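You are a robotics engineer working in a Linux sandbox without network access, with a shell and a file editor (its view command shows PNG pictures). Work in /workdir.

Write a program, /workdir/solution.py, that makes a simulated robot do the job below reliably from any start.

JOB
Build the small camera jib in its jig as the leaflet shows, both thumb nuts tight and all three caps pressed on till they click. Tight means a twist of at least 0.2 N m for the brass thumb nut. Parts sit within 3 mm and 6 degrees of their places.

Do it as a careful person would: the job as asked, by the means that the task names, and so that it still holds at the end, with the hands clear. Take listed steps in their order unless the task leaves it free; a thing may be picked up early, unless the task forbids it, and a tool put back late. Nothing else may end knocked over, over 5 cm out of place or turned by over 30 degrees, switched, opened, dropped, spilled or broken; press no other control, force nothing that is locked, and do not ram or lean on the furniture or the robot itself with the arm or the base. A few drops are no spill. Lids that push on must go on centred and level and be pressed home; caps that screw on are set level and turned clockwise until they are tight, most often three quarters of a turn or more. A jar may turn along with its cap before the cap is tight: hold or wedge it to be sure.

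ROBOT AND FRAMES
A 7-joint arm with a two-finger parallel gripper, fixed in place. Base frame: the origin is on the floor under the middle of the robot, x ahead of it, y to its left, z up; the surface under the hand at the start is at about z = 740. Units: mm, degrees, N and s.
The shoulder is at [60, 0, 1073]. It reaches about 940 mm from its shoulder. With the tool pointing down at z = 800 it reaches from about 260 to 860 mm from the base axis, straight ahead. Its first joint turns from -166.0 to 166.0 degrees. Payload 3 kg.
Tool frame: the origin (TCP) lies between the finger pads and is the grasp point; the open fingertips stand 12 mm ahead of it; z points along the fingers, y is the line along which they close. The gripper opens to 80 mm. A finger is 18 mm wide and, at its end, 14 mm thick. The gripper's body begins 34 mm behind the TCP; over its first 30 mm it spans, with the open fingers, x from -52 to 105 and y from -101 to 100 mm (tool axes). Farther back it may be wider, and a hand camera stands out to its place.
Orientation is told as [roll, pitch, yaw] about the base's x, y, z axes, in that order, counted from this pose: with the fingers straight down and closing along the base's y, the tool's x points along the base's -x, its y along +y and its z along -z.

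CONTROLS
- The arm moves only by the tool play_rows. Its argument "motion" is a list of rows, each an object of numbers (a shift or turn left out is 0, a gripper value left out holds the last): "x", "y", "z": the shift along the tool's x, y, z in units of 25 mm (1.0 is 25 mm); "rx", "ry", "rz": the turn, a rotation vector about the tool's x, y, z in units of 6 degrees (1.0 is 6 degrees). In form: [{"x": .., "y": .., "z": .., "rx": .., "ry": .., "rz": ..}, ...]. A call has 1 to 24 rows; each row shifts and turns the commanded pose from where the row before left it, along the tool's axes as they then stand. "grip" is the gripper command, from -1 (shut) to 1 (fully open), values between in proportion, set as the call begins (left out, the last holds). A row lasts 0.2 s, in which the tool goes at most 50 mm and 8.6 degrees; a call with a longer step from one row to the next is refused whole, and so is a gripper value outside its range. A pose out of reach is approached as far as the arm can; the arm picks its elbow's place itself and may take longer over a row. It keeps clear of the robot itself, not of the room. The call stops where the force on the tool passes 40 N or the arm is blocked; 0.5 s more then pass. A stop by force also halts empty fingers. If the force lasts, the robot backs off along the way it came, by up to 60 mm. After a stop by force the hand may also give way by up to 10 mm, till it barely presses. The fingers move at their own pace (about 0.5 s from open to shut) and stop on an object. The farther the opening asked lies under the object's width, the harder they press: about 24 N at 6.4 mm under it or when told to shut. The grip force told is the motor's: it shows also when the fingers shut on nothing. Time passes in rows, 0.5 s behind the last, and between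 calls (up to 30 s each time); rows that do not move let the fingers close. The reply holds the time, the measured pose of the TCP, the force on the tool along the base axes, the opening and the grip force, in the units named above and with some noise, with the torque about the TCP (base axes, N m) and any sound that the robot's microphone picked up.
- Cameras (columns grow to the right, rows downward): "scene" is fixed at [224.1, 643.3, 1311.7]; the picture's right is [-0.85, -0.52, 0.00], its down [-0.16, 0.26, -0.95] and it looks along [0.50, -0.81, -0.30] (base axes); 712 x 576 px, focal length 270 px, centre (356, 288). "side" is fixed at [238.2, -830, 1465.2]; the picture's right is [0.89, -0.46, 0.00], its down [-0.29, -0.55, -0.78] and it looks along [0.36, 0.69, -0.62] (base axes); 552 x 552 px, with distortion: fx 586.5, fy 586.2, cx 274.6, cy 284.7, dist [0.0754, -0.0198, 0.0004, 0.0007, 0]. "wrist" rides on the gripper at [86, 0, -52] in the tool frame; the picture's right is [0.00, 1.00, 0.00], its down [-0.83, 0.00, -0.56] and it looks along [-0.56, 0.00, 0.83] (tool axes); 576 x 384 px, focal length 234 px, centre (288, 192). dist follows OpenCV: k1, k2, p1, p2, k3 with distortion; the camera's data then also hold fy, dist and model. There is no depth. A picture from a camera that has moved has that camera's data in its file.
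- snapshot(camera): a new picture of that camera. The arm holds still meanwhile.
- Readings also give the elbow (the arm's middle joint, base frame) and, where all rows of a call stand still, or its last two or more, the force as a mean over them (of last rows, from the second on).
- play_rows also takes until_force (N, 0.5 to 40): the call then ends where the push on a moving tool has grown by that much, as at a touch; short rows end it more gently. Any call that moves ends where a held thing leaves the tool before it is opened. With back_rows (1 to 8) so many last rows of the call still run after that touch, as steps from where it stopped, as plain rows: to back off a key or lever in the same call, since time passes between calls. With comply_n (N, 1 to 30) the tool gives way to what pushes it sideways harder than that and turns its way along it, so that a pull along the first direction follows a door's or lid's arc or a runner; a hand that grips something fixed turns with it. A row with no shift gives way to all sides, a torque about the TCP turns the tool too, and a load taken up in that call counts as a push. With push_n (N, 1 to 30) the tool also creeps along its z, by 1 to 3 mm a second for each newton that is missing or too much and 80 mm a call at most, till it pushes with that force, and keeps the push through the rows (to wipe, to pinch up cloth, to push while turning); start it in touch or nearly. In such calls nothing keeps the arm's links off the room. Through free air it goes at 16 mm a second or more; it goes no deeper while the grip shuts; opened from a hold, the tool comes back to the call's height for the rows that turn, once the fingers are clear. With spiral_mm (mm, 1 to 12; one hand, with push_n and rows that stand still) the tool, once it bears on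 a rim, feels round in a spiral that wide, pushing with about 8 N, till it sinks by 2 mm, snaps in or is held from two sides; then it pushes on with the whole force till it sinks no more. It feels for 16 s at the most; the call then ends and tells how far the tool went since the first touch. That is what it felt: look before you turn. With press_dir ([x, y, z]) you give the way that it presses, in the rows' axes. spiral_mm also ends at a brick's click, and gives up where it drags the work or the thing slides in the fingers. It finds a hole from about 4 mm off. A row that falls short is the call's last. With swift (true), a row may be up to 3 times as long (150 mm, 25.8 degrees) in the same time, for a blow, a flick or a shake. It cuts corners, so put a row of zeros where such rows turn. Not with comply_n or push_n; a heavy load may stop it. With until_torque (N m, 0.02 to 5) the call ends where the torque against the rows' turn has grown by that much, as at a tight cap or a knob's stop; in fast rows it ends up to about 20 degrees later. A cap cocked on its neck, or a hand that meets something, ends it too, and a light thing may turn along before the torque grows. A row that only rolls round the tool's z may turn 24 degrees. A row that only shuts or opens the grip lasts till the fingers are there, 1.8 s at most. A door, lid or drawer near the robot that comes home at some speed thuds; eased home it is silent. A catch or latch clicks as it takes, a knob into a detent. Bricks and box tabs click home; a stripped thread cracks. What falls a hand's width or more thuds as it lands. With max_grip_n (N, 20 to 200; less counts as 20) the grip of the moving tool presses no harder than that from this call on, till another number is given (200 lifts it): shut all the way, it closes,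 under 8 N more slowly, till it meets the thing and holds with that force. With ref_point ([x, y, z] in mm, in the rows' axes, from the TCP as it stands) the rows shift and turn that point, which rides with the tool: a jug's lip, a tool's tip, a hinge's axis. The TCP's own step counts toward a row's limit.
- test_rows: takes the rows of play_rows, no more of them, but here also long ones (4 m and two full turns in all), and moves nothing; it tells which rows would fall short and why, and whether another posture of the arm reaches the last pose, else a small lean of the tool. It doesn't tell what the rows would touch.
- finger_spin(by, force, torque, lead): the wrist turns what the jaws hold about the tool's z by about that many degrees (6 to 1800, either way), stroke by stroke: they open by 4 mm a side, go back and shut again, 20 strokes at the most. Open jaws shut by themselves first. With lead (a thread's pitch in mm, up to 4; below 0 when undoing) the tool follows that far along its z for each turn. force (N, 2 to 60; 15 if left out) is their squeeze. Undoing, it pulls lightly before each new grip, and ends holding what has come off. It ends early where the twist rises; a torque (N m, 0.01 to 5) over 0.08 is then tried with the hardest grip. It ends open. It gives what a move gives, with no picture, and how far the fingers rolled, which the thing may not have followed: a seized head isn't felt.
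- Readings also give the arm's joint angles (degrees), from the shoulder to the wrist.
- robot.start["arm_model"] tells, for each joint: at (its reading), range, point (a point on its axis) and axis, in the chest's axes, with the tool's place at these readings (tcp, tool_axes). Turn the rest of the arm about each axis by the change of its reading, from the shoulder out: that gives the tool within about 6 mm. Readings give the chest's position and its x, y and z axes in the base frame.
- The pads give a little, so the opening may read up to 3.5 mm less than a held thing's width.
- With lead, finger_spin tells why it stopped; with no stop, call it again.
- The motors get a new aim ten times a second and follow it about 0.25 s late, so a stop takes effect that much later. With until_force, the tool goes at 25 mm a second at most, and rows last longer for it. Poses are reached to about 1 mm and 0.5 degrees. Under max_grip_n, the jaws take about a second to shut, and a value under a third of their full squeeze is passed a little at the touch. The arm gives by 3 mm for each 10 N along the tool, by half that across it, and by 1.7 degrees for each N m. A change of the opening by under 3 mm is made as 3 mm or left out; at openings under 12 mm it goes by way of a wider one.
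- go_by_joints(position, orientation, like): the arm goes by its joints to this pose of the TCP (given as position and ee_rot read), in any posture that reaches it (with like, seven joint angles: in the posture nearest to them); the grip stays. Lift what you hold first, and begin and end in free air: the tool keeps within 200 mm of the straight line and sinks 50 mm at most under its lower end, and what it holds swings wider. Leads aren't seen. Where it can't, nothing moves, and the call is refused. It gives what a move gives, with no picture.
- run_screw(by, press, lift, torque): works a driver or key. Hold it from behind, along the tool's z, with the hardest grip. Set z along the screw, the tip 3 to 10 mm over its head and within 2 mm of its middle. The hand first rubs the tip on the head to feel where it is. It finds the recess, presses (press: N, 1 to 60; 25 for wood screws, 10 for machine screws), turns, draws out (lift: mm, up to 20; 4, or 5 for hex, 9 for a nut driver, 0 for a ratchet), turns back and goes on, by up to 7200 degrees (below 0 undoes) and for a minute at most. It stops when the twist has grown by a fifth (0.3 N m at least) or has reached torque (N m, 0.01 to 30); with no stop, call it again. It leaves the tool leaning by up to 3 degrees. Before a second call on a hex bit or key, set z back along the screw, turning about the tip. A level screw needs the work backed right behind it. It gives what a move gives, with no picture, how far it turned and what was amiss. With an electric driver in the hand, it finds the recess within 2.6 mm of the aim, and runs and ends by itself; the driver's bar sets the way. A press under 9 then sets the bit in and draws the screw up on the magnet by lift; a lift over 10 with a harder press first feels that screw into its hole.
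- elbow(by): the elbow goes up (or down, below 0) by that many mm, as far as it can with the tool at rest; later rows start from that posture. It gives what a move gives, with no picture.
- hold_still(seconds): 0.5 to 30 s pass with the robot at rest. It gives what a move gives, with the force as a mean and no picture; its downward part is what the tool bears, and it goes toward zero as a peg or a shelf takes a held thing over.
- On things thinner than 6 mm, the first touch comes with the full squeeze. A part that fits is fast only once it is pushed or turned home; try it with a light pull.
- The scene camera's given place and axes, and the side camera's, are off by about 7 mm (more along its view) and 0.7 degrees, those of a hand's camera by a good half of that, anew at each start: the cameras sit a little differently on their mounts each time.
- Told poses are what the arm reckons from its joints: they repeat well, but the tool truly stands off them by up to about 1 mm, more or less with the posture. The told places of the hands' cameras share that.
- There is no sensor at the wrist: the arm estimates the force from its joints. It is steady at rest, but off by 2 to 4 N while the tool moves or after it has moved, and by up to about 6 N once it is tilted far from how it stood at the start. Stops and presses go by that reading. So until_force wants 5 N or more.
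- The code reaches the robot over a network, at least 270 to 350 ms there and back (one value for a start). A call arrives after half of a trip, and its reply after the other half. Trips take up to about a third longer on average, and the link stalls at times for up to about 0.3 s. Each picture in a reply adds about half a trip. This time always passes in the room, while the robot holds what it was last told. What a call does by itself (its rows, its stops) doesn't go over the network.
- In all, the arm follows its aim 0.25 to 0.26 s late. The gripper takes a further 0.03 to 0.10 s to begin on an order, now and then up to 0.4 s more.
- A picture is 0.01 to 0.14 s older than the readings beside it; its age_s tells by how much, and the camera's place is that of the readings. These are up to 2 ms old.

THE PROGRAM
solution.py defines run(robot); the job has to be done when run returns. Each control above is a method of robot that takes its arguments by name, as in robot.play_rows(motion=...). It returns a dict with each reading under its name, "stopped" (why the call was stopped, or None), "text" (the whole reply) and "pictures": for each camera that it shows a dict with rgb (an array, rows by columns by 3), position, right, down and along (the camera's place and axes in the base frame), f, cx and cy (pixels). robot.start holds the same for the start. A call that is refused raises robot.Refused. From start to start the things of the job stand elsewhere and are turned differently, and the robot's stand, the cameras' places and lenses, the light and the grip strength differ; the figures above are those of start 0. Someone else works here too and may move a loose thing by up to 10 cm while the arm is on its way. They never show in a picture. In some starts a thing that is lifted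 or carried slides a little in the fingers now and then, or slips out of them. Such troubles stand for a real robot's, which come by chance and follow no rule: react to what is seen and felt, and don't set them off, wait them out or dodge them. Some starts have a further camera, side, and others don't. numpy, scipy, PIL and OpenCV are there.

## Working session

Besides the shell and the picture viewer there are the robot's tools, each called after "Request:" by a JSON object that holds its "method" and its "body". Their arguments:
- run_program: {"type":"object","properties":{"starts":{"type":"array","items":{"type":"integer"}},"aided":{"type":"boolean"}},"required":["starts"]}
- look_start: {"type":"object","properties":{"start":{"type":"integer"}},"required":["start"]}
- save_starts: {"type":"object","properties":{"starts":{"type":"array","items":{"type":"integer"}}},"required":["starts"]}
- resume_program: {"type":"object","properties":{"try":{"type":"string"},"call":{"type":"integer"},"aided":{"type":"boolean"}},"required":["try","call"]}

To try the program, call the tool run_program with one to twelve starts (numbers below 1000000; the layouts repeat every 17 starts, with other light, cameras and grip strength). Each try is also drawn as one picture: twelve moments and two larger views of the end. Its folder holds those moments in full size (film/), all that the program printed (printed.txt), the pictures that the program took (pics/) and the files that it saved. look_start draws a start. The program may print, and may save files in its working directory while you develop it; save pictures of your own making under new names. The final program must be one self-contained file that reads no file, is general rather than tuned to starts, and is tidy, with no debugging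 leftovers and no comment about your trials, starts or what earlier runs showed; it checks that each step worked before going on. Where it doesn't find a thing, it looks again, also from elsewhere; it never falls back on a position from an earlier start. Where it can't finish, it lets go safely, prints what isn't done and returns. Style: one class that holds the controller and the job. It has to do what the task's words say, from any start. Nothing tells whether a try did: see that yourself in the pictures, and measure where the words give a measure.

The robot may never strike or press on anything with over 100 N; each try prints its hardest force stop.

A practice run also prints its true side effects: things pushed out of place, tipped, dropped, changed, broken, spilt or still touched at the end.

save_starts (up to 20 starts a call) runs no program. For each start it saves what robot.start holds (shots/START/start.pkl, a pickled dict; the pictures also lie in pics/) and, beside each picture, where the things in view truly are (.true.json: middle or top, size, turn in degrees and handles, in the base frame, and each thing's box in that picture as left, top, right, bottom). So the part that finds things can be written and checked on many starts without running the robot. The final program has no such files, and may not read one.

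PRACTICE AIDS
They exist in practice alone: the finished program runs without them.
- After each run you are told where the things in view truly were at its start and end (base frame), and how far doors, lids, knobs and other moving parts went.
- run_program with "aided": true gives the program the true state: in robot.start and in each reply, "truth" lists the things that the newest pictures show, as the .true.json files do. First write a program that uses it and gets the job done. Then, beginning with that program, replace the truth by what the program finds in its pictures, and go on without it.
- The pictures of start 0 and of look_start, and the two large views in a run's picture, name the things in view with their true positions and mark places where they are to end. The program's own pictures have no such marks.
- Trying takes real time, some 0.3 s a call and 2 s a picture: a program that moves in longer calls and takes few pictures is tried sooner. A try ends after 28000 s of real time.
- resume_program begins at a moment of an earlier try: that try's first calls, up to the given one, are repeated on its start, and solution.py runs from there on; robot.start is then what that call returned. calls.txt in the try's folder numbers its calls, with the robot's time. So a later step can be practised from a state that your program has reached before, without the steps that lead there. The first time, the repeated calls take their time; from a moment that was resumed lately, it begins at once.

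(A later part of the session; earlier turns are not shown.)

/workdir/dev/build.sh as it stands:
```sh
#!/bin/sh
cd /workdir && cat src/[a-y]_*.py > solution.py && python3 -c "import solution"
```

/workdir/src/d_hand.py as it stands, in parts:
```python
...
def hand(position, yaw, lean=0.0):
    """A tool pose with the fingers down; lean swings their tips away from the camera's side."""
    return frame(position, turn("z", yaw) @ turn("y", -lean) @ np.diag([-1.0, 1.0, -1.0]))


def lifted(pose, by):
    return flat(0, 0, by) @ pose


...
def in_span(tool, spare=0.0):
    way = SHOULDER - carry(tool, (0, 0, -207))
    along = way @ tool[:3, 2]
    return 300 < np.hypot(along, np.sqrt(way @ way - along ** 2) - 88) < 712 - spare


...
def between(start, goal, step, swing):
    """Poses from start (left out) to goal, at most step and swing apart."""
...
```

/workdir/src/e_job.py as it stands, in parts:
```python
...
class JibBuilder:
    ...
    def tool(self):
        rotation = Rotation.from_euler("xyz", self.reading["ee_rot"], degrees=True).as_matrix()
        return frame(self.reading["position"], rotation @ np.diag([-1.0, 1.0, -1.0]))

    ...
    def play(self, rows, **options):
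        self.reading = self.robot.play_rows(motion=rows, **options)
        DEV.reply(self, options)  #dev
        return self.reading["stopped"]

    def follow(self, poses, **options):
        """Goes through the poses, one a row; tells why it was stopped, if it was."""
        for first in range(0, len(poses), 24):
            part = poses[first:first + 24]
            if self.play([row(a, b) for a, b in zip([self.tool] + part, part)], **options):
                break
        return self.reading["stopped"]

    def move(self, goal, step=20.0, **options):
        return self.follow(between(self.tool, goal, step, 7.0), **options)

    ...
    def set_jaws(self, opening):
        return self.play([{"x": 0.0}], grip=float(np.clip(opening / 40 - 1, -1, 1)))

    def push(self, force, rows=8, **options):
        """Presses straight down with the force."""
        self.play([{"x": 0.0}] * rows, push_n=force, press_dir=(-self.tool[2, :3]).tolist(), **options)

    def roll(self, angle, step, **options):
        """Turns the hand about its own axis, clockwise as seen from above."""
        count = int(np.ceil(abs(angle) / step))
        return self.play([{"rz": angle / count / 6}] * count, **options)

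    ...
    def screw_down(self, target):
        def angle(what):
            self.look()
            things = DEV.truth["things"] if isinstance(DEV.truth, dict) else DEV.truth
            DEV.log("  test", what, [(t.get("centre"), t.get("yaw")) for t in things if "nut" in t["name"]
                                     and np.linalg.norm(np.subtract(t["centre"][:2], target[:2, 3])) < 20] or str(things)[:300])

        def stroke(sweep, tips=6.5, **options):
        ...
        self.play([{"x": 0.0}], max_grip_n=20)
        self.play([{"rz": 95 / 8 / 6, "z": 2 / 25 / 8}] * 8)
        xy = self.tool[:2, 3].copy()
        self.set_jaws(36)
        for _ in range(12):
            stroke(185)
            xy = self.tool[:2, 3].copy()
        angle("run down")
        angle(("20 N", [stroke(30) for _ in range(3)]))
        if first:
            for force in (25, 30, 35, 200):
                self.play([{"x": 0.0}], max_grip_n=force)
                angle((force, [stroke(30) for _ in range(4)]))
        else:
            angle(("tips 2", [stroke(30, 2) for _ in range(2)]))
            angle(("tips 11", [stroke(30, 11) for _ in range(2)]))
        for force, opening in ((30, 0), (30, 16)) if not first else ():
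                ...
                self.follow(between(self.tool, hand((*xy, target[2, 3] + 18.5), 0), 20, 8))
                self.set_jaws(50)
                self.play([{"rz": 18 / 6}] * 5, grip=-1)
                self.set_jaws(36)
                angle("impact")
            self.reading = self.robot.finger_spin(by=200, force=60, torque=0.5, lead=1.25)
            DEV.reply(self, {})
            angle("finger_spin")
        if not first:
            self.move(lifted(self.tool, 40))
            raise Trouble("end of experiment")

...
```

Request:
{"method": "run_program", "body": {"starts": [3,7], "aided": true}}

```text
start 3: the program crashed; ended at 887 s after 457 calls; force stops 0; side effects: none; picture: runs/016_start3/film.png
truly, at the start (base frame, mm): mast bracket middle [831.0, 157.0, 761.0], turned -122.0 degrees; camera bracket middle [750.0, -449.0, 763.0], turned -88.0 degrees; spacer middle [590.0, -294.0, 744.0], turned -99.0 degrees; spacer middle [446.0, -336.0, 744.0], turned -64.0 degrees; spacer middle [522.0, -372.0, 744.0], turned -124.0 degrees; spacer middle [597.0, -443.0, 744.0], turned -107.0 degrees; jib boom middle [535.0, -100.0, 765.0], turned -91.0 degrees; leveling bar middle [627.0, -53.0, 746.0], turned -103.0 degrees; large counterweight middle [473.0, 18.0, 747.0], turned -86.0 degrees; small counterweight middle [686.0, 126.0, 746.0], turned -95.0 degrees; brass thumb nut middle [630.0, 125.0, 748.0], turned -101.0 degrees; pin cap middle [629.0, -516.0, 747.0], turned -92.0 degrees; brass thumb nut middle [822.0, 242.0, 748.0], turned -110.0 degrees; pin cap middle [717.0, -528.0, 747.0], turned -76.0 degrees; post cap middle [537.0, 166.0, 748.0], turned -117.0 degrees
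truly, at the end (base frame, mm): mast bracket middle [748.0, -75.0, 773.0], turned -90.0 degrees; camera bracket middle [756.0, -331.0, 775.0], turned -90.0 degrees; spacer middle [794.0, -75.0, 770.0], turned -69.0 degrees; spacer middle [792.0, -315.0, 770.0], turned -20.0 degrees; spacer middle [738.0, -75.0, 770.0], turned -80.0 degrees; spacer middle [738.0, -315.0, 770.0], turned -62.0 degrees; jib boom middle [738.0, -130.0, 799.0], turned -90.0 degrees; leveling bar middle [793.0, -195.0, 780.0], turned 90.0 degrees; large counterweight middle [473.0, 18.0, 747.0], turned -86.0 degrees; small counterweight middle [686.0, 126.0, 746.0], turned -95.0 degrees; brass thumb nut middle [793.0, -75.0, 794.0], turned -143.0 degrees; pin cap middle [629.0, -516.0, 747.0], turned -92.0 degrees; brass thumb nut middle [738.0, -75.0, 794.0], turned -150.0 degrees; pin cap middle [717.0, -528.0, 747.0], turned -76.0 degrees; post cap middle [537.0, 166.0, 748.0], turned -117.0 degrees; leaflet middle [1015.0, -171.0, 873.0], turned -89.0 degrees
Traceback (most recent call last):
  File "solution.py", line 1098, in run
    JibBuilder(robot).build()
    ~~~~~~~~~~~~~~~~~~~~~~~^^
  File "solution.py", line 1094, in build
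    self.mount_part(*step)
    ~~~~~~~~~~~~~~~^^^^^^^
  File "solution.py", line 1060, in mount_part
    self.screw_down(target)
    ~~~~~~~~~~~~~~~^^^^^^^^
  File "solution.py", line 1037, in screw_down
    raise Trouble("end of experiment")
<run_path>.Trouble: end of experiment

start 7: the program crashed; ended at 1025 s after 507 calls; force stops 0; side effects: none; picture: runs/016_start7/film.png
truly, at the start (base frame, mm): mast bracket middle [758.0, 118.0, 761.0], turned -96.0 degrees; camera bracket middle [807.0, -448.0, 763.0], turned -58.0 degrees; spacer middle [715.0, -459.0, 744.0], turned -56.0 degrees; spacer middle [508.0, -345.0, 744.0], turned -57.0 degrees; spacer middle [625.0, -385.0, 744.0], turned -67.0 degrees; spacer middle [576.0, -455.0, 744.0], turned -119.0 degrees; jib boom middle [561.0, -120.0, 765.0], turned -92.0 degrees; leveling bar middle [653.0, -113.0, 746.0], turned -87.0 degrees; large counterweight middle [604.0, 157.0, 747.0], turned -85.0 degrees; small counterweight middle [652.0, 305.0, 746.0], turned -116.0 degrees; brass thumb nut middle [847.0, 204.0, 748.0], turned -100.0 degrees; pin cap middle [614.0, -528.0, 747.0], turned -113.0 degrees; brass thumb nut middle [796.0, 263.0, 748.0], turned -117.0 degrees; pin cap middle [666.0, -539.0, 747.0], turned -67.0 degrees; post cap middle [622.0, 237.0, 748.0], turned -107.0 degrees
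truly, at the end (base frame, mm): mast bracket middle [748.0, -75.0, 773.0], turned -90.0 degrees; camera bracket middle [756.0, -331.0, 775.0], turned -90.0 degrees; spacer middle [792.0, -315.0, 770.0], turned -27.0 degrees; spacer middle [738.0, -75.0, 770.0], turned -15.0 degrees; spacer middle [793.0, -75.0, 770.0], turned -35.0 degrees; spacer middle [737.0, -315.0, 770.0], turned -75.0 degrees; jib boom middle [738.0, -130.0, 799.0], turned -90.0 degrees; leveling bar middle [792.0, -195.0, 780.0], turned -90.0 degrees; large counterweight middle [604.0, 157.0, 747.0], turned -85.0 degrees; small counterweight middle [652.0, 305.0, 746.0], turned -116.0 degrees; brass thumb nut middle [793.0, -75.0, 794.0], turned -129.0 degrees; pin cap middle [614.0, -528.0, 747.0], turned -113.0 degrees; brass thumb nut middle [738.0, -75.0, 794.0], turned -155.0 degrees; pin cap middle [666.0, -539.0, 747.0], turned -67.0 degrees; post cap middle [622.0, 237.0, 748.0], turned -107.0 degrees; leaflet middle [982.0, -78.0, 873.0], turned -76.0 degrees
Traceback (most recent call last):
  File "solution.py", line 1098, in run
    JibBuilder(robot).build()
    ~~~~~~~~~~~~~~~~~~~~~~~^^
  File "solution.py", line 1094, in build
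    self.mount_part(*step)
    ~~~~~~~~~~~~~~~^^^^^^^
  File "solution.py", line 1060, in mount_part
    self.screw_down(target)
    ~~~~~~~~~~~~~~~^^^^^^^^
  File "solution.py", line 1037, in screw_down
    raise Trouble("end of experiment")
<run_path>.Trouble: end of experiment
```

```bash
cd /workdir && for k in 3 7; do echo == $k; grep -E "  test|heard|limit at|rolled" runs/016_start$k/log.txt | cut -c1-250; done;  grep -B8 "test ('top" runs/016_start7/log.txt | cut -c1-170
```

```text
== 3
[181]   test set on [([793.0, -75.0, 801.0], -117.0)]
[233]   test run down [([793.0, -75.0, 794.0], -132.0)]
[246]   test ('20 N', [-0.09, 0.0, 0.03]) [([793.0, -75.0, 794.0], -133.0)]
[264]   test (25, [-0.14, -0.08, -0.08, -0.08]) [([793.0, -75.0, 794.0], -134.0)]
[282]   test (30, [0.0, 0.04, 0.27, 0.1]) [([793.0, -75.0, 794.0], -136.0)]
[300]   test (35, [-0.03, 0.2, 0.22, 0.2]) [([793.0, -75.0, 794.0], -140.0)]
[318]   test (200, [0.29, 0.26, 0.27, 0.29]) [([793.0, -75.0, 794.0], -143.0)]
[352]   test set on [([738.0, -75.0, 801.0], -129.0)]
[404]   test run down [([738.0, -75.0, 794.0], -148.0)]
[417]   test ('20 N', [0.13, 0.0, 0.24]) [([738.0, -75.0, 794.0], -149.0)]
[426]   test ('tips 2', [0.29, 0.11]) [([738.0, -75.0, 794.0], -149.0)]
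[435]   test ('tips 11', [0.17, 0.16]) [([738.0, -75.0, 794.0], -150.0)]
[445]   test ('top', 30, 0, 0.06) [([738.0, -75.0, 794.0], -150.0)]
[455]   test ('top', 30, 16, 0.16) [([738.0, -75.0, 794.0], -150.0)]
== 7
[213]   test set on [([793.0, -75.0, 801.0], -110.0)]
[265]   test run down [([793.0, -75.0, 794.0], -125.0)]
[278]   test ('20 N', [0.18, 0.03, 0.05]) [([793.0, -75.0, 794.0], -126.0)]
[296]   test (25, [0.01, 0.15, 0.13, 0.01]) [([793.0, -75.0, 794.0], -126.0)]
[314]   test (30, [0.04, 0.12, 0.1, 0.12]) [([793.0, -75.0, 794.0], -127.0)]
[332]   test (35, [-0.04, 0.07, 0.03, -0.04]) [([793.0, -75.0, 794.0], -127.0)]
[350]   test (200, [-0.01, 0.03, 0.04, -0.01]) [([793.0, -75.0, 794.0], -128.0)]
[356]   test impact [([793.0, -75.0, 794.0], -128.0)]
[361]   test impact [([793.0, -75.0, 794.0], -129.0)]
[366]   test impact [([793.0, -75.0, 794.0], -129.0)]
[367]     >  [793.0, -75.4, 804.8] [0.0, 0.2, -109.6] F [1.5, -1.1, 0.3] T [0.03, 0.26, -0.05] w 39.1 0.1  ('EXTRA', {'fingers rolled': 200.0, 'strokes': 2})
[368]   test finger_spin [([793.0, -75.0, 794.0], -129.0)]
[385]   test set on [([738.0, -75.0, 801.0], -134.0)]
[437]   test run down [([738.0, -75.0, 794.0], -151.0)]
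[450]   test ('20 N', [0.12, 0.14, 0.13]) [([738.0, -75.0, 794.0], -151.0)]
[459]   test ('tips 2', [0.14, 0.08]) [([738.0, -75.0, 794.0], -152.0)]
[468]   test ('tips 11', [0.09, 0.01]) [([738.0, -75.0, 794.0], -152.0)]
[478]   test ('top', 30, 0, 0.26) [([738.0, -75.0, 794.0], -154.0)]
[488]   test ('top', 30, 16, 0.03) [([738.0, -75.0, 794.0], -154.0)]
[494]   test impact [([738.0, -75.0, 794.0], -154.0)]
[499]   test impact [([738.0, -75.0, 794.0], -154.0)]
[504]   test impact [([738.0, -75.0, 794.0], -154.0)]
[505]     >  [737.1, -75.8, 805.5] [0.0, 0.1, -110.0] F [1.9, -2.2, 1.8] T [0.16, 0.38, -0.02] w 39.4 0.0  ('EXTRA', {'fingers rolled': 200.0, 'strokes': 2})
[506]   test finger_spin [([738.0, -75.0, 794.0], -155.0)]
[470]     > grip=-1 [738.3, -73.7, 819.7] [-0.2, -0.2, -95.2] F [1.7, -1.0, 0.9] T [-0.03, 0.33, -0.08] w 0.0 16.1  
[471]     >  [738.2, -74.0, 818.3] [0.1, -0.1, -49.5] F [1.0, -1.5, 1.8] T [0.14, 0.42, -0.02] w 0.0 16.0  
[472]     >  [738.1, -74.0, 813.9] [0.1, -0.1, -49.7] F [-1.0, -1.4, 5.2] T [0.09, 0.36, 0.03] w 0.0 16.4  
[473]     > push_n=30 comply_n=3 [738.1, -74.0, 813.8] [0.1, -0.2, -49.7] F [-1.8, -0.7, 29.5] T [0.13, 0.49, 0.01] w 0.0 16.7  
[474]     > push_n=30 [736.7, -73.6, 813.9] [-0.1, 0.0, -89.3] F [-6.6, -0.9, 30.7] T [0.12, 0.29, 0.27] w 0.0 15.9  
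[475]     > push_n=2 [735.3, -73.6, 814.0] [-0.6, -0.1, -89.7] F [4.0, -0.2, 2.5] T [0.01, 0.21, 0.05] w 0.0 16.5  
[476]     >  [734.2, -73.8, 820.6] [-0.8, -0.2, -89.7] F [2.5, -1.0, -0.1] T [-0.08, 0.41, -0.03] w 0.0 16.8  
[477]     > grip=-0.1 [734.4, -73.8, 820.9] [-0.7, -0.2, -89.7] F [2.4, -1.0, -0.2] T [-0.1, 0.4, -0.04] w 36.0 0.1  
[478]   test ('top', 30, 0, 0.26) [([738.0, -75.0, 794.0], -154.0)]
--
[480]     > grip=-0.6 [734.4, -73.8, 818.9] [-0.7, -0.2, -89.7] F [2.4, -0.9, 0.2] T [-0.07, 0.42, 0.1] w 16.0 0.0  
[481]     >  [738.5, -73.9, 819.2] [0.3, 0.1, -50.0] F [1.3, -2.0, -0.1] T [0.16, 0.3, -0.02] w 16.0 0.1  
[482]     >  [738.5, -73.6, 813.9] [0.1, 0.1, -50.1] F [0.3, -2.1, 3.2] T [0.16, 0.36, 0.08] w 16.0 0.3  
[483]     > push_n=30 comply_n=3 [739.3, -73.3, 813.6] [-0.5, -0.1, -50.1] F [-1.2, -1.2, 29.1] T [0.03, 0.55, 0.09] w 16.7 2.3  
[484]     > push_n=30 [740.1, -75.5, 813.8] [-0.1, -0.2, -89.7] F [-1.0, -4.1, 31.8] T [0.06, 0.45, 0.12] w 16.0 0.3  
[485]     > push_n=2 [735.7, -73.0, 814.1] [-1.1, -0.3, -90.0] F [2.3, -0.9, 1.3] T [-0.04, 0.28, -0.04] w 16.0 0.1  
[486]     >  [734.8, -72.9, 821.1] [-1.2, -0.3, -90.0] F [0.5, -1.1, -0.8] T [-0.12, 0.18, 0.02] w 16.0 0.1  
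[487]     > grip=-0.1 [735.1, -72.7, 821.6] [-1.1, -0.3, -90.0] F [0.8, -1.8, -0.4] T [-0.08, 0.19, 0.01] w 36.0 0.0  
[488]   test ('top', 30, 16, 0.03) [([738.0, -75.0, 794.0], -154.0)]
```

```bash
cd /workdir && python3 - <<'EOF'
p='/workdir/src/e_job.py'; s=open(p).read()
a=s.index('        angle(("20 N"'); b=s.index('        if not first:\n            self.move(lifted(self.tool, 40))')
s=s[:a]+'''
        def loosen():
            self.follow(between(self.tool, hand((*xy, target[2, 3] + 18.5), -60), 20, 8))
            self.set_jaws(0)
            self.roll(-30, 6)
            self.set_jaws(36)

        def top(force, opening, sweep=90, step=6, off=0):
            self.move(lifted(self.tool, target[2, 3] + 16 + 12 + 5 - self.tool[2, 3]))
            self.set_jaws(opening)
            self.follow(between(self.tool, hand((*xy, target[2, 3] + 16 + 12 + 5), -90 + sweep), 20, 8))
            self.move(lifted(self.tool, -7), 2)
            self.push(min(force, 30), comply_n=3)
            if force > 30:
                self.play([{"z": (force - 30) / 2.3 / 25}])
            t0 = self.reading["torque"][2]
            stop = self.roll(sweep, step, **({"push_n": force} if force <= 30 else {}))
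            t1, f, w = self.reading["torque"][2], self.reading["ft_force"], self.opening
            self.push(2)
            self.move(lifted(self.tool, 8))
            self.set_jaws(36)
            return round(t1 - t0, 2), f, w, stop and stop[:40]

        def pushed(tips, force):
            self.follow(between(self.tool, hand((*xy, target[2, 3] + 12 + tips), -30), 20, 8))
            self.set_jaws(0)
            self.roll(60, 12, push_n=force)
            z = self.tool[2, 3]
            self.push(2)
            self.set_jaws(36)
            return z

        self.play([{"x": 0.0}], max_grip_n=200)
        tests = [("side 60", lambda: stroke(60)), ("top 30 0", lambda: top(30, 0)), ("top 36 0", lambda: top(36, 0)),
                 ("top 30 12", lambda: top(30, 12)), ("top 30 18", lambda: top(30, 18)), ("top 30 22", lambda: top(30, 22)),
                 ("top 20 0", lambda: top(20, 0)), ("side 185", lambda: stroke(185))]
        if not first:
            tests = [("side 185", lambda: stroke(185)), ("side 185 tips 2", lambda: stroke(185, 2)), ("side 185 tips 13", lambda: stroke(185, 13)),
                     ("side pushed", lambda: pushed(12, 10)), ("top 30 0 long", lambda: top(30, 0, 170, 10)), ("top 30 0 slow", lambda: top(30, 0, 45, 2)),
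                     ("top 30 0 fast", lambda: top(30, 0, 170, 22)), ("top 30 6", lambda: top(30, 6))]
        for name, test in tests:
            loosen()
            angle((name, test()))
        loosen()
        angle("loose")
'''+s[b:]
open(p,'w').write(s)
EOF
dev/build.sh
```

```text
(no output)
```

Request:
{"method": "run_program", "body": {"starts": [7], "aided": true}}

```text
start 7: the program crashed; ended at 1115 s after 545 calls; force stops 4, the hardest at 40 N; side effects: none; picture: runs/017_start7/film.png
truly, at the start (base frame, mm): mast bracket middle [758.0, 118.0, 761.0], turned -96.0 degrees; camera bracket middle [807.0, -448.0, 763.0], turned -58.0 degrees; spacer middle [715.0, -459.0, 744.0], turned -56.0 degrees; spacer middle [508.0, -345.0, 744.0], turned -57.0 degrees; spacer middle [625.0, -385.0, 744.0], turned -67.0 degrees; spacer middle [576.0, -455.0, 744.0], turned -119.0 degrees; jib boom middle [561.0, -120.0, 765.0], turned -92.0 degrees; leveling bar middle [653.0, -113.0, 746.0], turned -87.0 degrees; large counterweight middle [604.0, 157.0, 747.0], turned -85.0 degrees; small counterweight middle [652.0, 305.0, 746.0], turned -116.0 degrees; brass thumb nut middle [847.0, 204.0, 748.0], turned -100.0 degrees; pin cap middle [614.0, -528.0, 747.0], turned -113.0 degrees; brass thumb nut middle [796.0, 263.0, 748.0], turned -117.0 degrees; pin cap middle [666.0, -539.0, 747.0], turned -67.0 degrees; post cap middle [622.0, 237.0, 748.0], turned -107.0 degrees
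truly, at the end (base frame, mm): mast bracket middle [782.0, -85.0, 780.0], turned -82.0 degrees; camera bracket middle [756.0, -331.0, 775.0], turned -90.0 degrees; spacer middle [793.0, -315.0, 770.0], turned -23.0 degrees; spacer middle [772.0, -86.0, 777.0], turned -7.0 degrees; spacer middle [827.0, -79.0, 777.0], turned -27.0 degrees; spacer middle [738.0, -315.0, 770.0], turned -74.0 degrees; jib boom middle [771.0, -143.0, 802.0], turned -91.0 degrees; leveling bar middle [843.0, -198.0, 779.0], turned -82.0 degrees; large counterweight middle [604.0, 157.0, 747.0], turned -85.0 degrees; small counterweight middle [652.0, 305.0, 746.0], turned -116.0 degrees; brass thumb nut middle [827.0, -80.0, 801.0], turned -120.0 degrees; pin cap middle [614.0, -528.0, 747.0], turned -113.0 degrees; brass thumb nut middle [772.0, -88.0, 801.0], turned -143.0 degrees; pin cap middle [666.0, -539.0, 747.0], turned -67.0 degrees; post cap middle [622.0, 237.0, 748.0], turned -107.0 degrees; leaflet middle [982.0, -78.0, 873.0], turned -76.0 degrees
Traceback (most recent call last):
  File "solution.py", line 1111, in run
    JibBuilder(robot).build()
    ~~~~~~~~~~~~~~~~~~~~~~~^^
  File "solution.py", line 1107, in build
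    self.mount_part(*step)
    ~~~~~~~~~~~~~~~^^^^^^^
  File "solution.py", line 1073, in mount_part
    self.screw_down(target)
    ~~~~~~~~~~~~~~~^^^^^^^^
  File "solution.py", line 1050, in screw_down
    raise Trouble("end of experiment")
<run_path>.Trouble: end of experiment
```

```bash
cd /workdir && grep -E "  test|heard|limit at|rolled" runs/017_start7/log.txt | cut -c1-220
```

```text
[214]   test set on [([793.0, -75.0, 801.0], -109.0)]
[266]   test run down [([793.0, -75.0, 794.0], -124.0)]
[276]   test ('side 60', 0.07) [([793.0, -75.0, 794.0], -123.0)]
[290]   test ('top 30 0', (0.17, [-0.4, -9.1, 33.5], 0.0, None)) [([793.0, -75.0, 794.0], -127.0)]
[305]   test ('top 36 0', (0.26, [-5.4, -10.1, 34.7], 0.0, None)) [([793.0, -75.0, 794.0], -129.0)]
[319]   test ('top 30 12', (0.08, [-2.8, -14.2, 31.0], 12.9, None)) [([793.0, -75.0, 794.0], -129.0)]
[333]   test ('top 30 18', (0.11, [-3.6, -9.9, 31.5], 18.4, None)) [([793.0, -75.0, 794.0], -129.0)]
[347]   test ('top 30 22', (0.01, [-0.1, -10.1, 30.6], 22.4, None)) [([793.0, -75.0, 794.0], -129.0)]
[361]   test ('top 20 0', (0.12, [-1.2, -9.6, 21.7], 0.0, None)) [([793.0, -75.0, 794.0], -129.0)]
[370]   test ('side 185', 0.11) [([793.0, -75.0, 794.0], -129.0)]
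[375]   test loose [([793.0, -75.0, 794.0], -129.0)]
[393]   test set on [([738.0, -75.0, 801.0], -132.0)]
[445]   test run down [([738.0, -75.0, 794.0], -149.0)]
[455]   test ('side 185', 0.15) [([738.0, -75.0, 794.0], -149.0)]
[464]   test ('side 185 tips 2', 0.13) [([738.0, -75.0, 794.0], -149.0)]
[473]   test ('side 185 tips 13', 0.15) [([743.0, -73.0, 799.0], -143.0)]
[483]   test ('side pushed', np.float64(804.1)) [([738.0, -68.0, 800.0], -142.0)]
[493]     > push_n=30 [741.8, -77.1, 820.6] [-0.6, 0.6, -2.8] F [-2.6, -1.3, 7.0] T [0.01, 0.24, 0.0] w 0.0 0.2 STOP row 10: the force on the tool passed its limit at 40 N (the readings are from after the stop) 
[497]   test ('top 30 0 long', (0.04, [-2.6, -1.3, 7.0], 0.0, 'stopped in row 10: the force on the tool')) [{'name': 'mast bracket', 'centre': [736.0, -88.0, 780.0], 'size': [25.0, 124.0, 42.0], 'yaw': -72.0, 'tilt': 4, 
[499]     > grip=-1 [742.5, -78.0, 820.2] [0.0, -0.2, -60.5] F [3.3, -1.4, 3.1] T [0.02, 0.28, 0.07] w 30.9 0.6 STOP row 1: the force on the tool passed its limit at 40 N (the readings are from after the stop) 
[511]   test ('top 30 0 slow', (0.1, [-3.0, -6.8, 30.3], 0.0, None)) [([729.0, -79.0, 801.0], -127.0)]
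[513]     > grip=-1 [741.8, -75.9, 820.3] [-0.2, 0.0, -59.7] F [0.3, -1.3, 4.9] T [0.07, 0.37, -0.05] w 7.8 0.0 STOP row 1: the force on the tool passed its limit at 40 N (the readings are from after the stop) 
[525]   test ('top 30 0 fast', (0.27, [-0.6, 4.5, 29.3], 0.0, None)) [([737.0, -84.0, 800.0], -133.0)]
[535]     > push_n=30 [740.7, -70.1, 803.7] [1.2, -1.3, -27.3] F [2.4, -2.2, 2.3] T [0.0, 0.19, -0.03] w 6.1 0.0 STOP row 7: the force on the tool passed its limit at 40 N (the readings are from after the stop) 
[539]   test ('top 30 6', (0.0, [2.4, -2.2, 2.3], 6.1, 'stopped in row 7: the force on the tool ')) [{'name': 'mast bracket', 'centre': [774.0, -84.0, 780.0], 'size': [25.0, 124.0, 42.0], 'yaw': -79.0, 'tilt': 2, 'foot_t
[544]   test loose [{'name': 'mast bracket', 'centre': [782.0, -85.0, 780.0], 'size': [25.0, 124.0, 42.0], 'yaw': -82.0, 'tilt': 3, 'foot_top_z': [758.0, 802.0]}, {'name': 'camera bracket', 'centre': [756.0, -331.0, 775.
```

```bash
cd /workdir && python3 - <<'EOF'
p='/workdir/src/e_job.py'; s=open(p).read()
a=s.index('        tests = [("side 60"'); b=s.index('        if not first:\n            self.move(lifted(self.tool, 40))')
s=s[:a]+'''        def slide():
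            self.follow(between(self.tool, hand((*xy, target[2, 3] + 12 + 8.5), -30), 20, 8))
            self.set_jaws(0)
            out = []
            for _ in range(6):
                self.play([{"z": 1.25 / 25}] * 2)
                out.append((round(self.tool[2, 3] - target[2, 3] - 12, 1), self.reading["ft_force"][2]))
            self.push(3)
            self.set_jaws(36)
            return out

        tests = [("slide", slide), ("top 30 18", lambda: top(30, 18)), ("top 36 18", lambda: top(36, 18)), ("top 36 0", lambda: top(36, 0)),
                 ("top 37 18 long", lambda: top(37, 18, 170, 8)), ("top 37 18 long", lambda: top(37, 18, 170, 8)), ("slide", slide)]
        if not first:
            tests = [("slide", slide), ("top 30 10", lambda: top(30, 10)), ("top 36 10", lambda: top(36, 10)), ("top 36 21", lambda: top(36, 21)),
                     ("top 36 0 slow", lambda: top(36, 0, 36, 1.5)), ("top 36 0 fast", lambda: top(36, 0, 170, 22)), ("top 36 14", lambda: top(36, 14))]
        for name, test in tests:
            angle((name, test()))
'''+s[b:]
open(p,'w').write(s)
EOF
dev/build.sh
```

```text
(no output)
```

Request:
{"method": "run_program", "body": {"starts": [7], "aided": true}}

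```text
start 7: the program crashed; ended at 117 s after 53 calls; force stops 0; side effects: none; picture: runs/018_start7/film.png
truly, at the start (base frame, mm): mast bracket middle [758.0, 118.0, 761.0], turned -96.0 degrees; camera bracket middle [807.0, -448.0, 763.0], turned -58.0 degrees; spacer middle [715.0, -459.0, 744.0], turned -56.0 degrees; spacer middle [508.0, -345.0, 744.0], turned -57.0 degrees; spacer middle [625.0, -385.0, 744.0], turned -67.0 degrees; spacer middle [576.0, -455.0, 744.0], turned -119.0 degrees; jib boom middle [561.0, -120.0, 765.0], turned -92.0 degrees; leveling bar middle [653.0, -113.0, 746.0], turned -87.0 degrees; large counterweight middle [604.0, 157.0, 747.0], turned -85.0 degrees; small counterweight middle [652.0, 305.0, 746.0], turned -116.0 degrees; brass thumb nut middle [847.0, 204.0, 748.0], turned -100.0 degrees; pin cap middle [614.0, -528.0, 747.0], turned -113.0 degrees; brass thumb nut middle [796.0, 263.0, 748.0], turned -117.0 degrees; pin cap middle [666.0, -539.0, 747.0], turned -67.0 degrees; post cap middle [622.0, 237.0, 748.0], turned -107.0 degrees
truly, at the end (base frame, mm): mast bracket middle [748.0, -75.0, 773.0], turned -90.0 degrees; camera bracket middle [440.0, -7.0, 763.0], turned -89.0 degrees; spacer middle [715.0, -459.0, 744.0], turned -56.0 degrees; spacer middle [508.0, -345.0, 744.0], turned -57.0 degrees; spacer middle [625.0, -385.0, 744.0], turned -67.0 degrees; spacer middle [576.0, -455.0, 744.0], turned -119.0 degrees; jib boom middle [561.0, -120.0, 765.0], turned -92.0 degrees; leveling bar middle [653.0, -113.0, 746.0], turned -87.0 degrees; large counterweight middle [604.0, 157.0, 747.0], turned -85.0 degrees; small counterweight middle [652.0, 305.0, 746.0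], turned -116.0 degrees; brass thumb nut middle [847.0, 204.0, 748.0], turned -100.0 degrees; pin cap middle [614.0, -528.0, 747.0], turned -113.0 degrees; brass thumb nut middle [796.0, 263.0, 748.0], turned -117.0 degrees; pin cap middle [666.0, -539.0, 747.0], turned -67.0 degrees; post cap middle [622.0, 237.0, 748.0], turned -107.0 degrees
Traceback (most recent call last):
  File "solution.py", line 1117, in run
    JibBuilder(robot).build()
    ~~~~~~~~~~~~~~~~~~~~~~~^^
  File "solution.py", line 1113, in build
    self.mount_part(*step)
    ~~~~~~~~~~~~~~~^^^^^^^
  File "solution.py", line 1077, in mount_part
    plan = self.put_on(thing, target, anchors, top)
  File "solution.py", line 945, in put_on
    plan = self.take(thing, target, (0,) if thing.name == "thumb nut" else (0, 3, 6, 12))
  File "solution.py", line 930, in take
    self.pick(thing, plan)
    ~~~~~~~~~^^^^^^^^^^^^^
  File "solution.py", line 852, in pick
    self.travel(above)
    ~~~~~~~~~~~^^^^^^^
  File "solution.py", line 725, in travel
    for corner in self.route(goal):
                  ~~~~~~~~~~^^^^^^
  File "solution.py", line 721, in route
    raise Trouble("there is no clear way")
<run_path>.Trouble: there is no clear way
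```

```bash
cd /workdir && grep -E "  test|heard|limit at|rolled" runs/018_start7/log.txt | sed 's/np.float64//g' | cut -c1-220
```

```text
(no output)
```

```bash
cd /workdir && awk '/STEP 1/,0' runs/018_start7/log.txt | cut -c1-200; grep -E "  pick|seen" runs/017_start7/log.txt | head -8
```

```text
[38] STEP 1 camera bracket t 81.5
[39]     > grip=1 [733.8, -73.7, 855.6] [0.0, 0.1, -6.1] F [1.6, -1.5, 0.3] T [0.16, 0.2, 0.1] w 79.6 0.0  
[40]     >  [771.2, -419.9, 834.4] [-0.3, -11.9, -30.3] F [1.4, -2.6, 1.1] T [0.19, 0.31, 0.03] w 79.6 0.1  
[41]   seen camera bracket [ 797.84 -433.73  740.  ] 31.64 0.64 was [ 798.47 -435.69  740.  ]
[41]   pick camera bracket -18 22 lean -30 yaw 106.64 75.02 open 24 early 0 cost 44.41
[42]     >  [739.8, -416.8, 834.6] [0.0, 29.9, 106.4] F [-1.1, -2.5, 1.2] T [0.16, 0.09, 0.12] w 79.6 0.1  
[43]     >  [782.7, -443.2, 804.5] [-0.3, 30.0, 106.6] F [2.7, -3.5, 0.8] T [0.3, 0.3, -0.03] w 79.6 0.1  
[44]     > grip=-0.4 [782.6, -443.3, 804.6] [-0.3, 30.0, 106.6] F [2.8, -3.4, 1.1] T [0.31, 0.3, -0.03] w 23.5 0.1  
[44]    miss [ 0.02  0.05 -0.33] [-0.28 -0.   -0.03]
[45]     > until_force=10 [782.7, -443.8, 777.2] [-0.3, 30.0, 106.6] F [1.8, -3.4, 3.2] T [0.45, 0.25, 0.18] w 23.5 0.1  
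[46]     > grip=-1 [783.0, -443.8, 777.7] [-0.2, 30.2, 106.2] F [0.4, -1.8, 3.0] T [0.07, 0.07, 0.17] w 7.5 20.6  
[47]     >  [420.2, 7.9, 800.2] [0.4, 29.9, 75.3] F [0.8, -2.5, 0.1] T [0.31, 0.08, 0.06] w 7.5 21.1  
[48]     > until_force=7 [421.5, 9.2, 778.2] [0.0, 30.1, 75.1] F [0.3, -1.9, 2.7] T [0.36, 0.11, 0.15] w 7.5 21.1 STOP row 7: force 
[49]     > grip=-0.46 [421.5, 9.2, 778.2] [0.0, 30.1, 75.0] F [0.3, -2.4, 2.4] T [0.35, 0.09, 0.16] w 21.8 0.0  
[50]     >  [420.5, 9.4, 817.6] [0.0, 30.0, 75.1] F [1.0, -2.0, 2.0] T [0.23, 0.16, 0.08] w 21.8 0.1  
[51]     > grip=1 [420.8, 9.4, 817.5] [0.0, 30.1, 75.0] F [1.5, -1.9, 1.6] T [0.22, 0.2, 0.06] w 79.6 0.0  
[52]     >  [447.1, 9.9, 840.6] [0.1, 11.9, 1.5] F [0.9, -0.2, 1.0] T [0.01, 0.16, 0.04] w 79.6 0.1  
[53]   seen camera bracket [439.29   9.91 740.  ] 0.92 0.64 was [439.73  10.11 740.  ]
[53]   pick camera bracket -18 22 lean 12 yaw 135.92 135.02 open 24 early 0 cost 40.29
[26]   seen mast bracket [757.83 117.96 740.  ] -5.77 0.65 was [757.61 117.3  740.  ]
[26]   pick mast bracket -10 22 lean 0 yaw -5.77 -0.02 open 18 early 0 cost 18.13
[44]   seen camera bracket [ 798.02 -433.73  740.  ] 31.56 0.65 was [ 798.38 -435.66  740.  ]
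[44]   pick camera bracket -18 22 lean -30 yaw 106.56 74.98 open 24 early 0 cost 44.4
[56]   seen camera bracket [440.26  10.39 740.  ] 0.22 0.55 was [440.54  10.53 740.  ]
[56]   pick camera bracket 5 8.2 lean 0 yaw 0.22 -0.02 open 41 early 0 cost 19.57
[73]   seen spacer [ 624.16 -384.63  740.  ] 0.0 0.83 was [ 623.89 -384.91  740.  ]
[73]   pick spacer 0 2.3 lean 0 yaw -30.0 0.0 open 38 early 0 cost 8.76
```

```bash
cd /workdir && sed -i 's/return 300 < np.hypot/return 240 < np.hypot/' src/d_hand.py && dev/build.sh
```

```text
(no output)
```

Request:
{"method": "run_program", "body": {"starts": [7], "aided": true}}

```text
start 7: the program crashed; ended at 1015 s after 486 calls; force stops 2, the hardest at 44 N; side effects: none; picture: runs/019_start7/film.png
truly, at the start (base frame, mm): mast bracket middle [758.0, 118.0, 761.0], turned -96.0 degrees; camera bracket middle [807.0, -448.0, 763.0], turned -58.0 degrees; spacer middle [715.0, -459.0, 744.0], turned -56.0 degrees; spacer middle [508.0, -345.0, 744.0], turned -57.0 degrees; spacer middle [625.0, -385.0, 744.0], turned -67.0 degrees; spacer middle [576.0, -455.0, 744.0], turned -119.0 degrees; jib boom middle [561.0, -120.0, 765.0], turned -92.0 degrees; leveling bar middle [653.0, -113.0, 746.0], turned -87.0 degrees; large counterweight middle [604.0, 157.0, 747.0], turned -85.0 degrees; small counterweight middle [652.0, 305.0, 746.0], turned -116.0 degrees; brass thumb nut middle [847.0, 204.0, 748.0], turned -100.0 degrees; pin cap middle [614.0, -528.0, 747.0], turned -113.0 degrees; brass thumb nut middle [796.0, 263.0, 748.0], turned -117.0 degrees; pin cap middle [666.0, -539.0, 747.0], turned -67.0 degrees; post cap middle [622.0, 237.0, 748.0], turned -107.0 degrees
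truly, at the end (base frame, mm): mast bracket middle [748.0, -75.0, 773.0], turned -90.0 degrees; camera bracket middle [756.0, -331.0, 775.0], turned -90.0 degrees; spacer middle [793.0, -314.0, 770.0], turned -27.0 degrees; spacer middle [738.0, -74.0, 770.0], turned -9.0 degrees; spacer middle [794.0, -74.0, 770.0], turned -37.0 degrees; spacer middle [738.0, -314.0, 770.0], turned -73.0 degrees; jib boom middle [738.0, -130.0, 799.0], turned -90.0 degrees; leveling bar middle [793.0, -194.0, 780.0], turned -90.0 degrees; large counterweight middle [604.0, 157.0, 747.0], turned -85.0 degrees; small counterweight middle [652.0, 305.0, 746.0], turned -116.0 degrees; brass thumb nut middle [793.0, -75.0, 794.0], turned -130.0 degrees; pin cap middle [614.0, -528.0, 747.0], turned -113.0 degrees; brass thumb nut middle [738.0, -75.0, 794.0], turned -156.0 degrees; pin cap middle [666.0, -539.0, 747.0], turned -67.0 degrees; post cap middle [622.0, 237.0, 748.0], turned -107.0 degrees; leaflet middle [982.0, -78.0, 873.0], turned -76.0 degrees
Traceback (most recent call last):
  File "solution.py", line 1117, in run
    JibBuilder(robot).build()
    ~~~~~~~~~~~~~~~~~~~~~~~^^
  File "solution.py", line 1113, in build
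    self.mount_part(*step)
    ~~~~~~~~~~~~~~~^^^^^^^
  File "solution.py", line 1079, in mount_part
    self.screw_down(target)
    ~~~~~~~~~~~~~~~^^^^^^^^
  File "solution.py", line 1056, in screw_down
    raise Trouble("end of experiment")
<run_path>.Trouble: end of experiment
```

```bash
cd /workdir && grep -E "  test|heard|limit at|rolled" runs/019_start7/log.txt | sed 's/np.float64//g' | cut -c1-220
```

```text
[210]   test set on [([793.0, -75.0, 801.0], -107.0)]
[262]   test run down [([793.0, -75.0, 794.0], -123.0)]
[274]   test ('slide', [((8.7), 4.1), ((8.7), 7.9), ((6.8), 11.4), ((5.7), 12.6), ((3.8), 13.1), ((3.6), 17.3)]) [([793.0, -75.0, 794.0], -122.0)]
[284]   test ('top 30 18', (0.19, [0.8, -16.4, 31.7], 18.7, None)) [([793.0, -75.0, 794.0], -123.0)]
[295]   test ('top 36 18', (0.17, [0.0, -14.2, 36.6], 19.0, None)) [([793.0, -75.0, 794.0], -123.0)]
[306]   test ('top 36 0', (0.11, [-2.5, -8.4, 33.6], 0.0, None)) [([793.0, -75.0, 794.0], -127.0)]
[317]   test ('top 37 18 long', (0.02, [0.0, -8.5, 35.0], 17.7, None)) [([793.0, -75.0, 794.0], -129.0)]
[324]     >  [794.9, -79.1, 814.0] [0.3, 0.1, 57.3] F [2.3, -1.8, 2.7] T [0.14, 0.31, 0.0] w 18.0 0.0 STOP row 5: the force on the tool passed its limit at 40 N (the readings are from after the stop) 
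[328]   test ('top 37 18 long', (0.01, [2.3, -1.8, 2.7], 18.0, 'stopped in row 5: the force on the tool ')) [([793.0, -75.0, 794.0], -130.0)]
[339]   test ('slide', [((8.2), 4.9), ((8.2), 7.7), ((7.6), 10.8), ((5.6), 13.0), ((3.7), 13.4), ((3.7), 15.5)]) [([793.0, -75.0, 794.0], -130.0)]
[356]   test set on [([738.0, -75.0, 801.0], -133.0)]
[408]   test run down [([738.0, -75.0, 794.0], -150.0)]
[420]   test ('slide', [((7.9), 4.0), ((7.8), 9.5), ((6.6), 10.2), ((5.2), 11.5), ((3.7), 16.0), ((3.7), 18.9)]) [([738.0, -75.0, 794.0], -150.0)]
[430]   test ('top 30 10', (0.17, [-2.7, 0.7, 31.0], 10.2, None)) [([738.0, -75.0, 794.0], -156.0)]
[441]   test ('top 36 10', (0.15, [-2.6, -10.7, 35.7], 10.5, None)) [([738.0, -75.0, 794.0], -156.0)]
[452]   test ('top 36 21', (0.04, [0.9, -8.8, 33.9], 20.7, None)) [([738.0, -75.0, 794.0], -156.0)]
[463]   test ('top 36 0 slow', (0.1, [-4.7, -4.8, 34.9], 0.0, None)) [([738.0, -75.0, 794.0], -156.0)]
[470]     >  [737.9, -75.8, 813.9] [0.0, 0.0, 73.5] F [-0.2, -2.1, 3.9] T [-0.01, 0.24, 0.07] w 0.0 0.5 STOP row 2: the force on the tool passed its limit at 44 N (the readings are from after the stop) 
[474]   test ('top 36 0 fast', (0.05, [-0.2, -2.1, 3.9], 0.0, 'stopped in row 2: the force on the tool ')) [([738.0, -75.0, 794.0], -156.0)]
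[485]   test ('top 36 14', (0.09, [-3.3, -12.5, 33.4], 14.3, None)) [([738.0, -75.0, 794.0], -156.0)]
```

```bash
cd /workdir
python3 - <<'EOF'
p='/workdir/src/e_job.py'; s=open(p).read()
a=s.index('        tests = [("slide"'); b=s.index('        if not first:\n            self.move(lifted(self.tool, 40))')
s=s[:a]+'''        def weak(test):
            self.play([{"x": 0.0}], max_grip_n=20)
            out = test()
            self.play([{"x": 0.0}], max_grip_n=200)
            return out

        def caught(force):
            self.follow(between(self.tool, hand((*xy, target[2, 3] + 12 + 5), 0), 20, 8))
            self.set_jaws(0)
            self.push(force)
            z0 = self.tool[2, 3] - target[2, 3] - 12
            self.roll(90, 10, push_n=force)
            z = self.tool[2, 3] - target[2, 3] - 12
            self.push(2)
            self.set_jaws(36)
            return round(z0, 1), round(z, 1)

        tests = [("side 20", lambda: weak(lambda: stroke(90)))]
        for opening in (0, 6, 10, 14, 18):
            tests += [(f"top 30 {opening} {sweep}", lambda opening=opening, sweep=sweep: top(30, opening, sweep, 8)) for sweep in ((90, 170) if first else (170,))]
        if not first:
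            tests += [(f"caught {force}", lambda force=force: weak(lambda: caught(force))) for force in (8, 14, 20)]
            tests += [("top 35 10", lambda: top(35, 10, 170, 8)), ("top 20 10", lambda: top(20, 10, 170, 8))]
        for name, test in tests:
            loosen()
            angle((name, test()))
        loosen()
        angle("loose")
'''+s[b:]
s=s.replace("self.roll(-30, 6)","self.roll(-40, 8)")
open(p,'w').write(s)
EOF
dev/build.sh
```

```text
(no output)
```

Request:
{"method": "run_program", "body": {"starts": [3], "aided": true}}

```text
start 3: the program crashed; ended at 1242 s after 623 calls; force stops 1, the hardest at 40 N; side effects: none; picture: runs/020_start3/film.png
truly, at the start (base frame, mm): mast bracket middle [831.0, 157.0, 761.0], turned -122.0 degrees; camera bracket middle [750.0, -449.0, 763.0], turned -88.0 degrees; spacer middle [590.0, -294.0, 744.0], turned -99.0 degrees; spacer middle [446.0, -336.0, 744.0], turned -64.0 degrees; spacer middle [522.0, -372.0, 744.0], turned -124.0 degrees; spacer middle [597.0, -443.0, 744.0], turned -107.0 degrees; jib boom middle [535.0, -100.0, 765.0], turned -91.0 degrees; leveling bar middle [627.0, -53.0, 746.0], turned -103.0 degrees; large counterweight middle [473.0, 18.0, 747.0], turned -86.0 degrees; small counterweight middle [686.0, 126.0, 746.0], turned -95.0 degrees; brass thumb nut middle [630.0, 125.0, 748.0], turned -101.0 degrees; pin cap middle [629.0, -516.0, 747.0], turned -92.0 degrees; brass thumb nut middle [822.0, 242.0, 748.0], turned -110.0 degrees; pin cap middle [717.0, -528.0, 747.0], turned -76.0 degrees; post cap middle [537.0, 166.0, 748.0], turned -117.0 degrees
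truly, at the end (base frame, mm): mast bracket middle [748.0, -75.0, 773.0], turned -90.0 degrees; camera bracket middle [756.0, -331.0, 775.0], turned -90.0 degrees; spacer middle [793.0, -75.0, 770.0], turned -69.0 degrees; spacer middle [793.0, -315.0, 770.0], turned -20.0 degrees; spacer middle [738.0, -75.0, 770.0], turned -80.0 degrees; spacer middle [739.0, -315.0, 770.0], turned -61.0 degrees; jib boom middle [737.0, -130.0, 799.0], turned -90.0 degrees; leveling bar middle [793.0, -195.0, 780.0], turned 90.0 degrees; large counterweight middle [473.0, 18.0, 747.0], turned -86.0 degrees; small counterweight middle [686.0, 126.0, 746.0], turned -95.0 degrees; brass thumb nut middle [793.0, -75.0, 794.0], turned -97.0 degrees; pin cap middle [629.0, -516.0, 747.0], turned -92.0 degrees; brass thumb nut middle [738.0, -75.0, 794.0], turned -104.0 degrees; pin cap middle [717.0, -528.0, 747.0], turned -76.0 degrees; post cap middle [537.0, 166.0, 748.0], turned -117.0 degrees; leaflet middle [1015.0, -171.0, 873.0], turned -89.0 degrees
Traceback (most recent call last):
  File "solution.py", line 1138, in run
    JibBuilder(robot).build()
    ~~~~~~~~~~~~~~~~~~~~~~~^^
  File "solution.py", line 1134, in build
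    self.mount_part(*step)
    ~~~~~~~~~~~~~~~^^^^^^^
  File "solution.py", line 1100, in mount_part
    self.screw_down(target)
    ~~~~~~~~~~~~~~~^^^^^^^^
  File "solution.py", line 1077, in screw_down
    raise Trouble("end of experiment")
<run_path>.Trouble: end of experiment
```

```bash
cd /workdir && grep -E "  test|heard|limit at|rolled" runs/020_start3/log.txt | sed 's/np.float64//g' | cut -c1-220
```

```text
[175]   test set on [([793.0, -75.0, 801.0], -118.0)]
[227]   test run down [([793.0, -75.0, 794.0], -133.0)]
[239]   test ('side 20', -0.02) [([793.0, -75.0, 794.0], -132.0)]
[253]   test ('top 30 0 90', (0.15, [-3.1, -4.1, 31.2], 0.0, None)) [([793.0, -75.0, 794.0], -134.0)]
[267]   test ('top 30 0 170', (0.04, [-1.8, -4.1, 29.5], 0.0, None)) [([793.0, -75.0, 794.0], -135.0)]
[281]   test ('top 30 6 90', (0.05, [0.7, -1.4, 28.7], 5.6, None)) [([793.0, -75.0, 794.0], -134.0)]
[295]   test ('top 30 6 170', (0.2, [-2.8, -0.5, 33.3], 5.2, None)) [([793.0, -75.0, 794.0], -138.0)]
[309]   test ('top 30 10 90', (0.33, [-4.7, 2.6, 33.2], 9.4, None)) [([793.0, -75.0, 794.0], -138.0)]
[323]   test ('top 30 10 170', (0.07, [-0.7, -4.2, 29.9], 9.4, None)) [([793.0, -75.0, 794.0], -136.0)]
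[337]   test ('top 30 14 90', (0.2, [-2.2, -7.4, 31.8], 14.0, None)) [([793.0, -75.0, 794.0], -132.0)]
[351]   test ('top 30 14 170', (0.01, [-1.9, -0.4, 31.6], 13.3, None)) [([793.0, -75.0, 794.0], -139.0)]
[365]   test ('top 30 18 90', (0.1, [-2.8, -8.8, 31.0], 18.2, None)) [([793.0, -75.0, 794.0], -127.0)]
[379]   test ('top 30 18 170', (-0.04, [3.1, -2.2, 29.5], 17.5, None)) [([793.0, -75.0, 794.0], -136.0)]
[384]   test loose [([793.0, -75.0, 794.0], -97.0)]
[415]   test set on [([738.0, -75.0, 801.0], -129.0)]
[467]   test run down [([738.0, -75.0, 794.0], -147.0)]
[479]   test ('side 20', 0.09) [([738.0, -75.0, 794.0], -147.0)]
[493]   test ('top 30 0 170', (0.3, [-0.6, -5.9, 30.7], 0.0, None)) [([738.0, -75.0, 794.0], -147.0)]
[507]   test ('top 30 6 170', (0.22, [2.1, -2.4, 28.9], 5.6, None)) [([738.0, -75.0, 794.0], -150.0)]
[521]   test ('top 30 10 170', (0.14, [-1.7, -0.3, 30.6], 10.5, None)) [([738.0, -75.0, 794.0], -150.0)]
[531]     > push_n=30 [740.9, -76.9, 815.5] [-0.1, -0.1, -4.6] F [-2.0, 0.7, 3.0] T [-0.07, -0.15, 0.04] w 13.6 0.2 STOP row 13: the force on the tool passed its limit at 40 N (the readings are from after the stop) 
[535]   test ('top 30 14 170', (0.01, [-2.0, 0.7, 3.0], 13.6, 'stopped in row 13: the force on the tool')) [([738.0, -75.0, 794.0], -152.0)]
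[549]   test ('top 30 18 170', (0.11, [0.9, -4.3, 30.5], 17.8, None)) [([738.0, -75.0, 794.0], -147.0)]
[562]   test ('caught 8', ((5.3), (5.6))) [([738.0, -75.0, 794.0], -147.0)]
[575]   test ('caught 14', ((5.2), (5.1))) [([738.0, -75.0, 794.0], -148.0)]
[588]   test ('caught 20', ((5.2), (1.5))) [([738.0, -75.0, 794.0], -149.0)]
[603]   test ('top 35 10', (0.2, [-1.1, -1.8, 33.4], 10.1, None)) [([738.0, -75.0, 794.0], -153.0)]
[617]   test ('top 20 10', (0.02, [-3.3, -3.2, 21.4], 9.4, None)) [([738.0, -75.0, 794.0], -145.0)]
[622]   test loose [([738.0, -75.0, 794.0], -104.0)]
```

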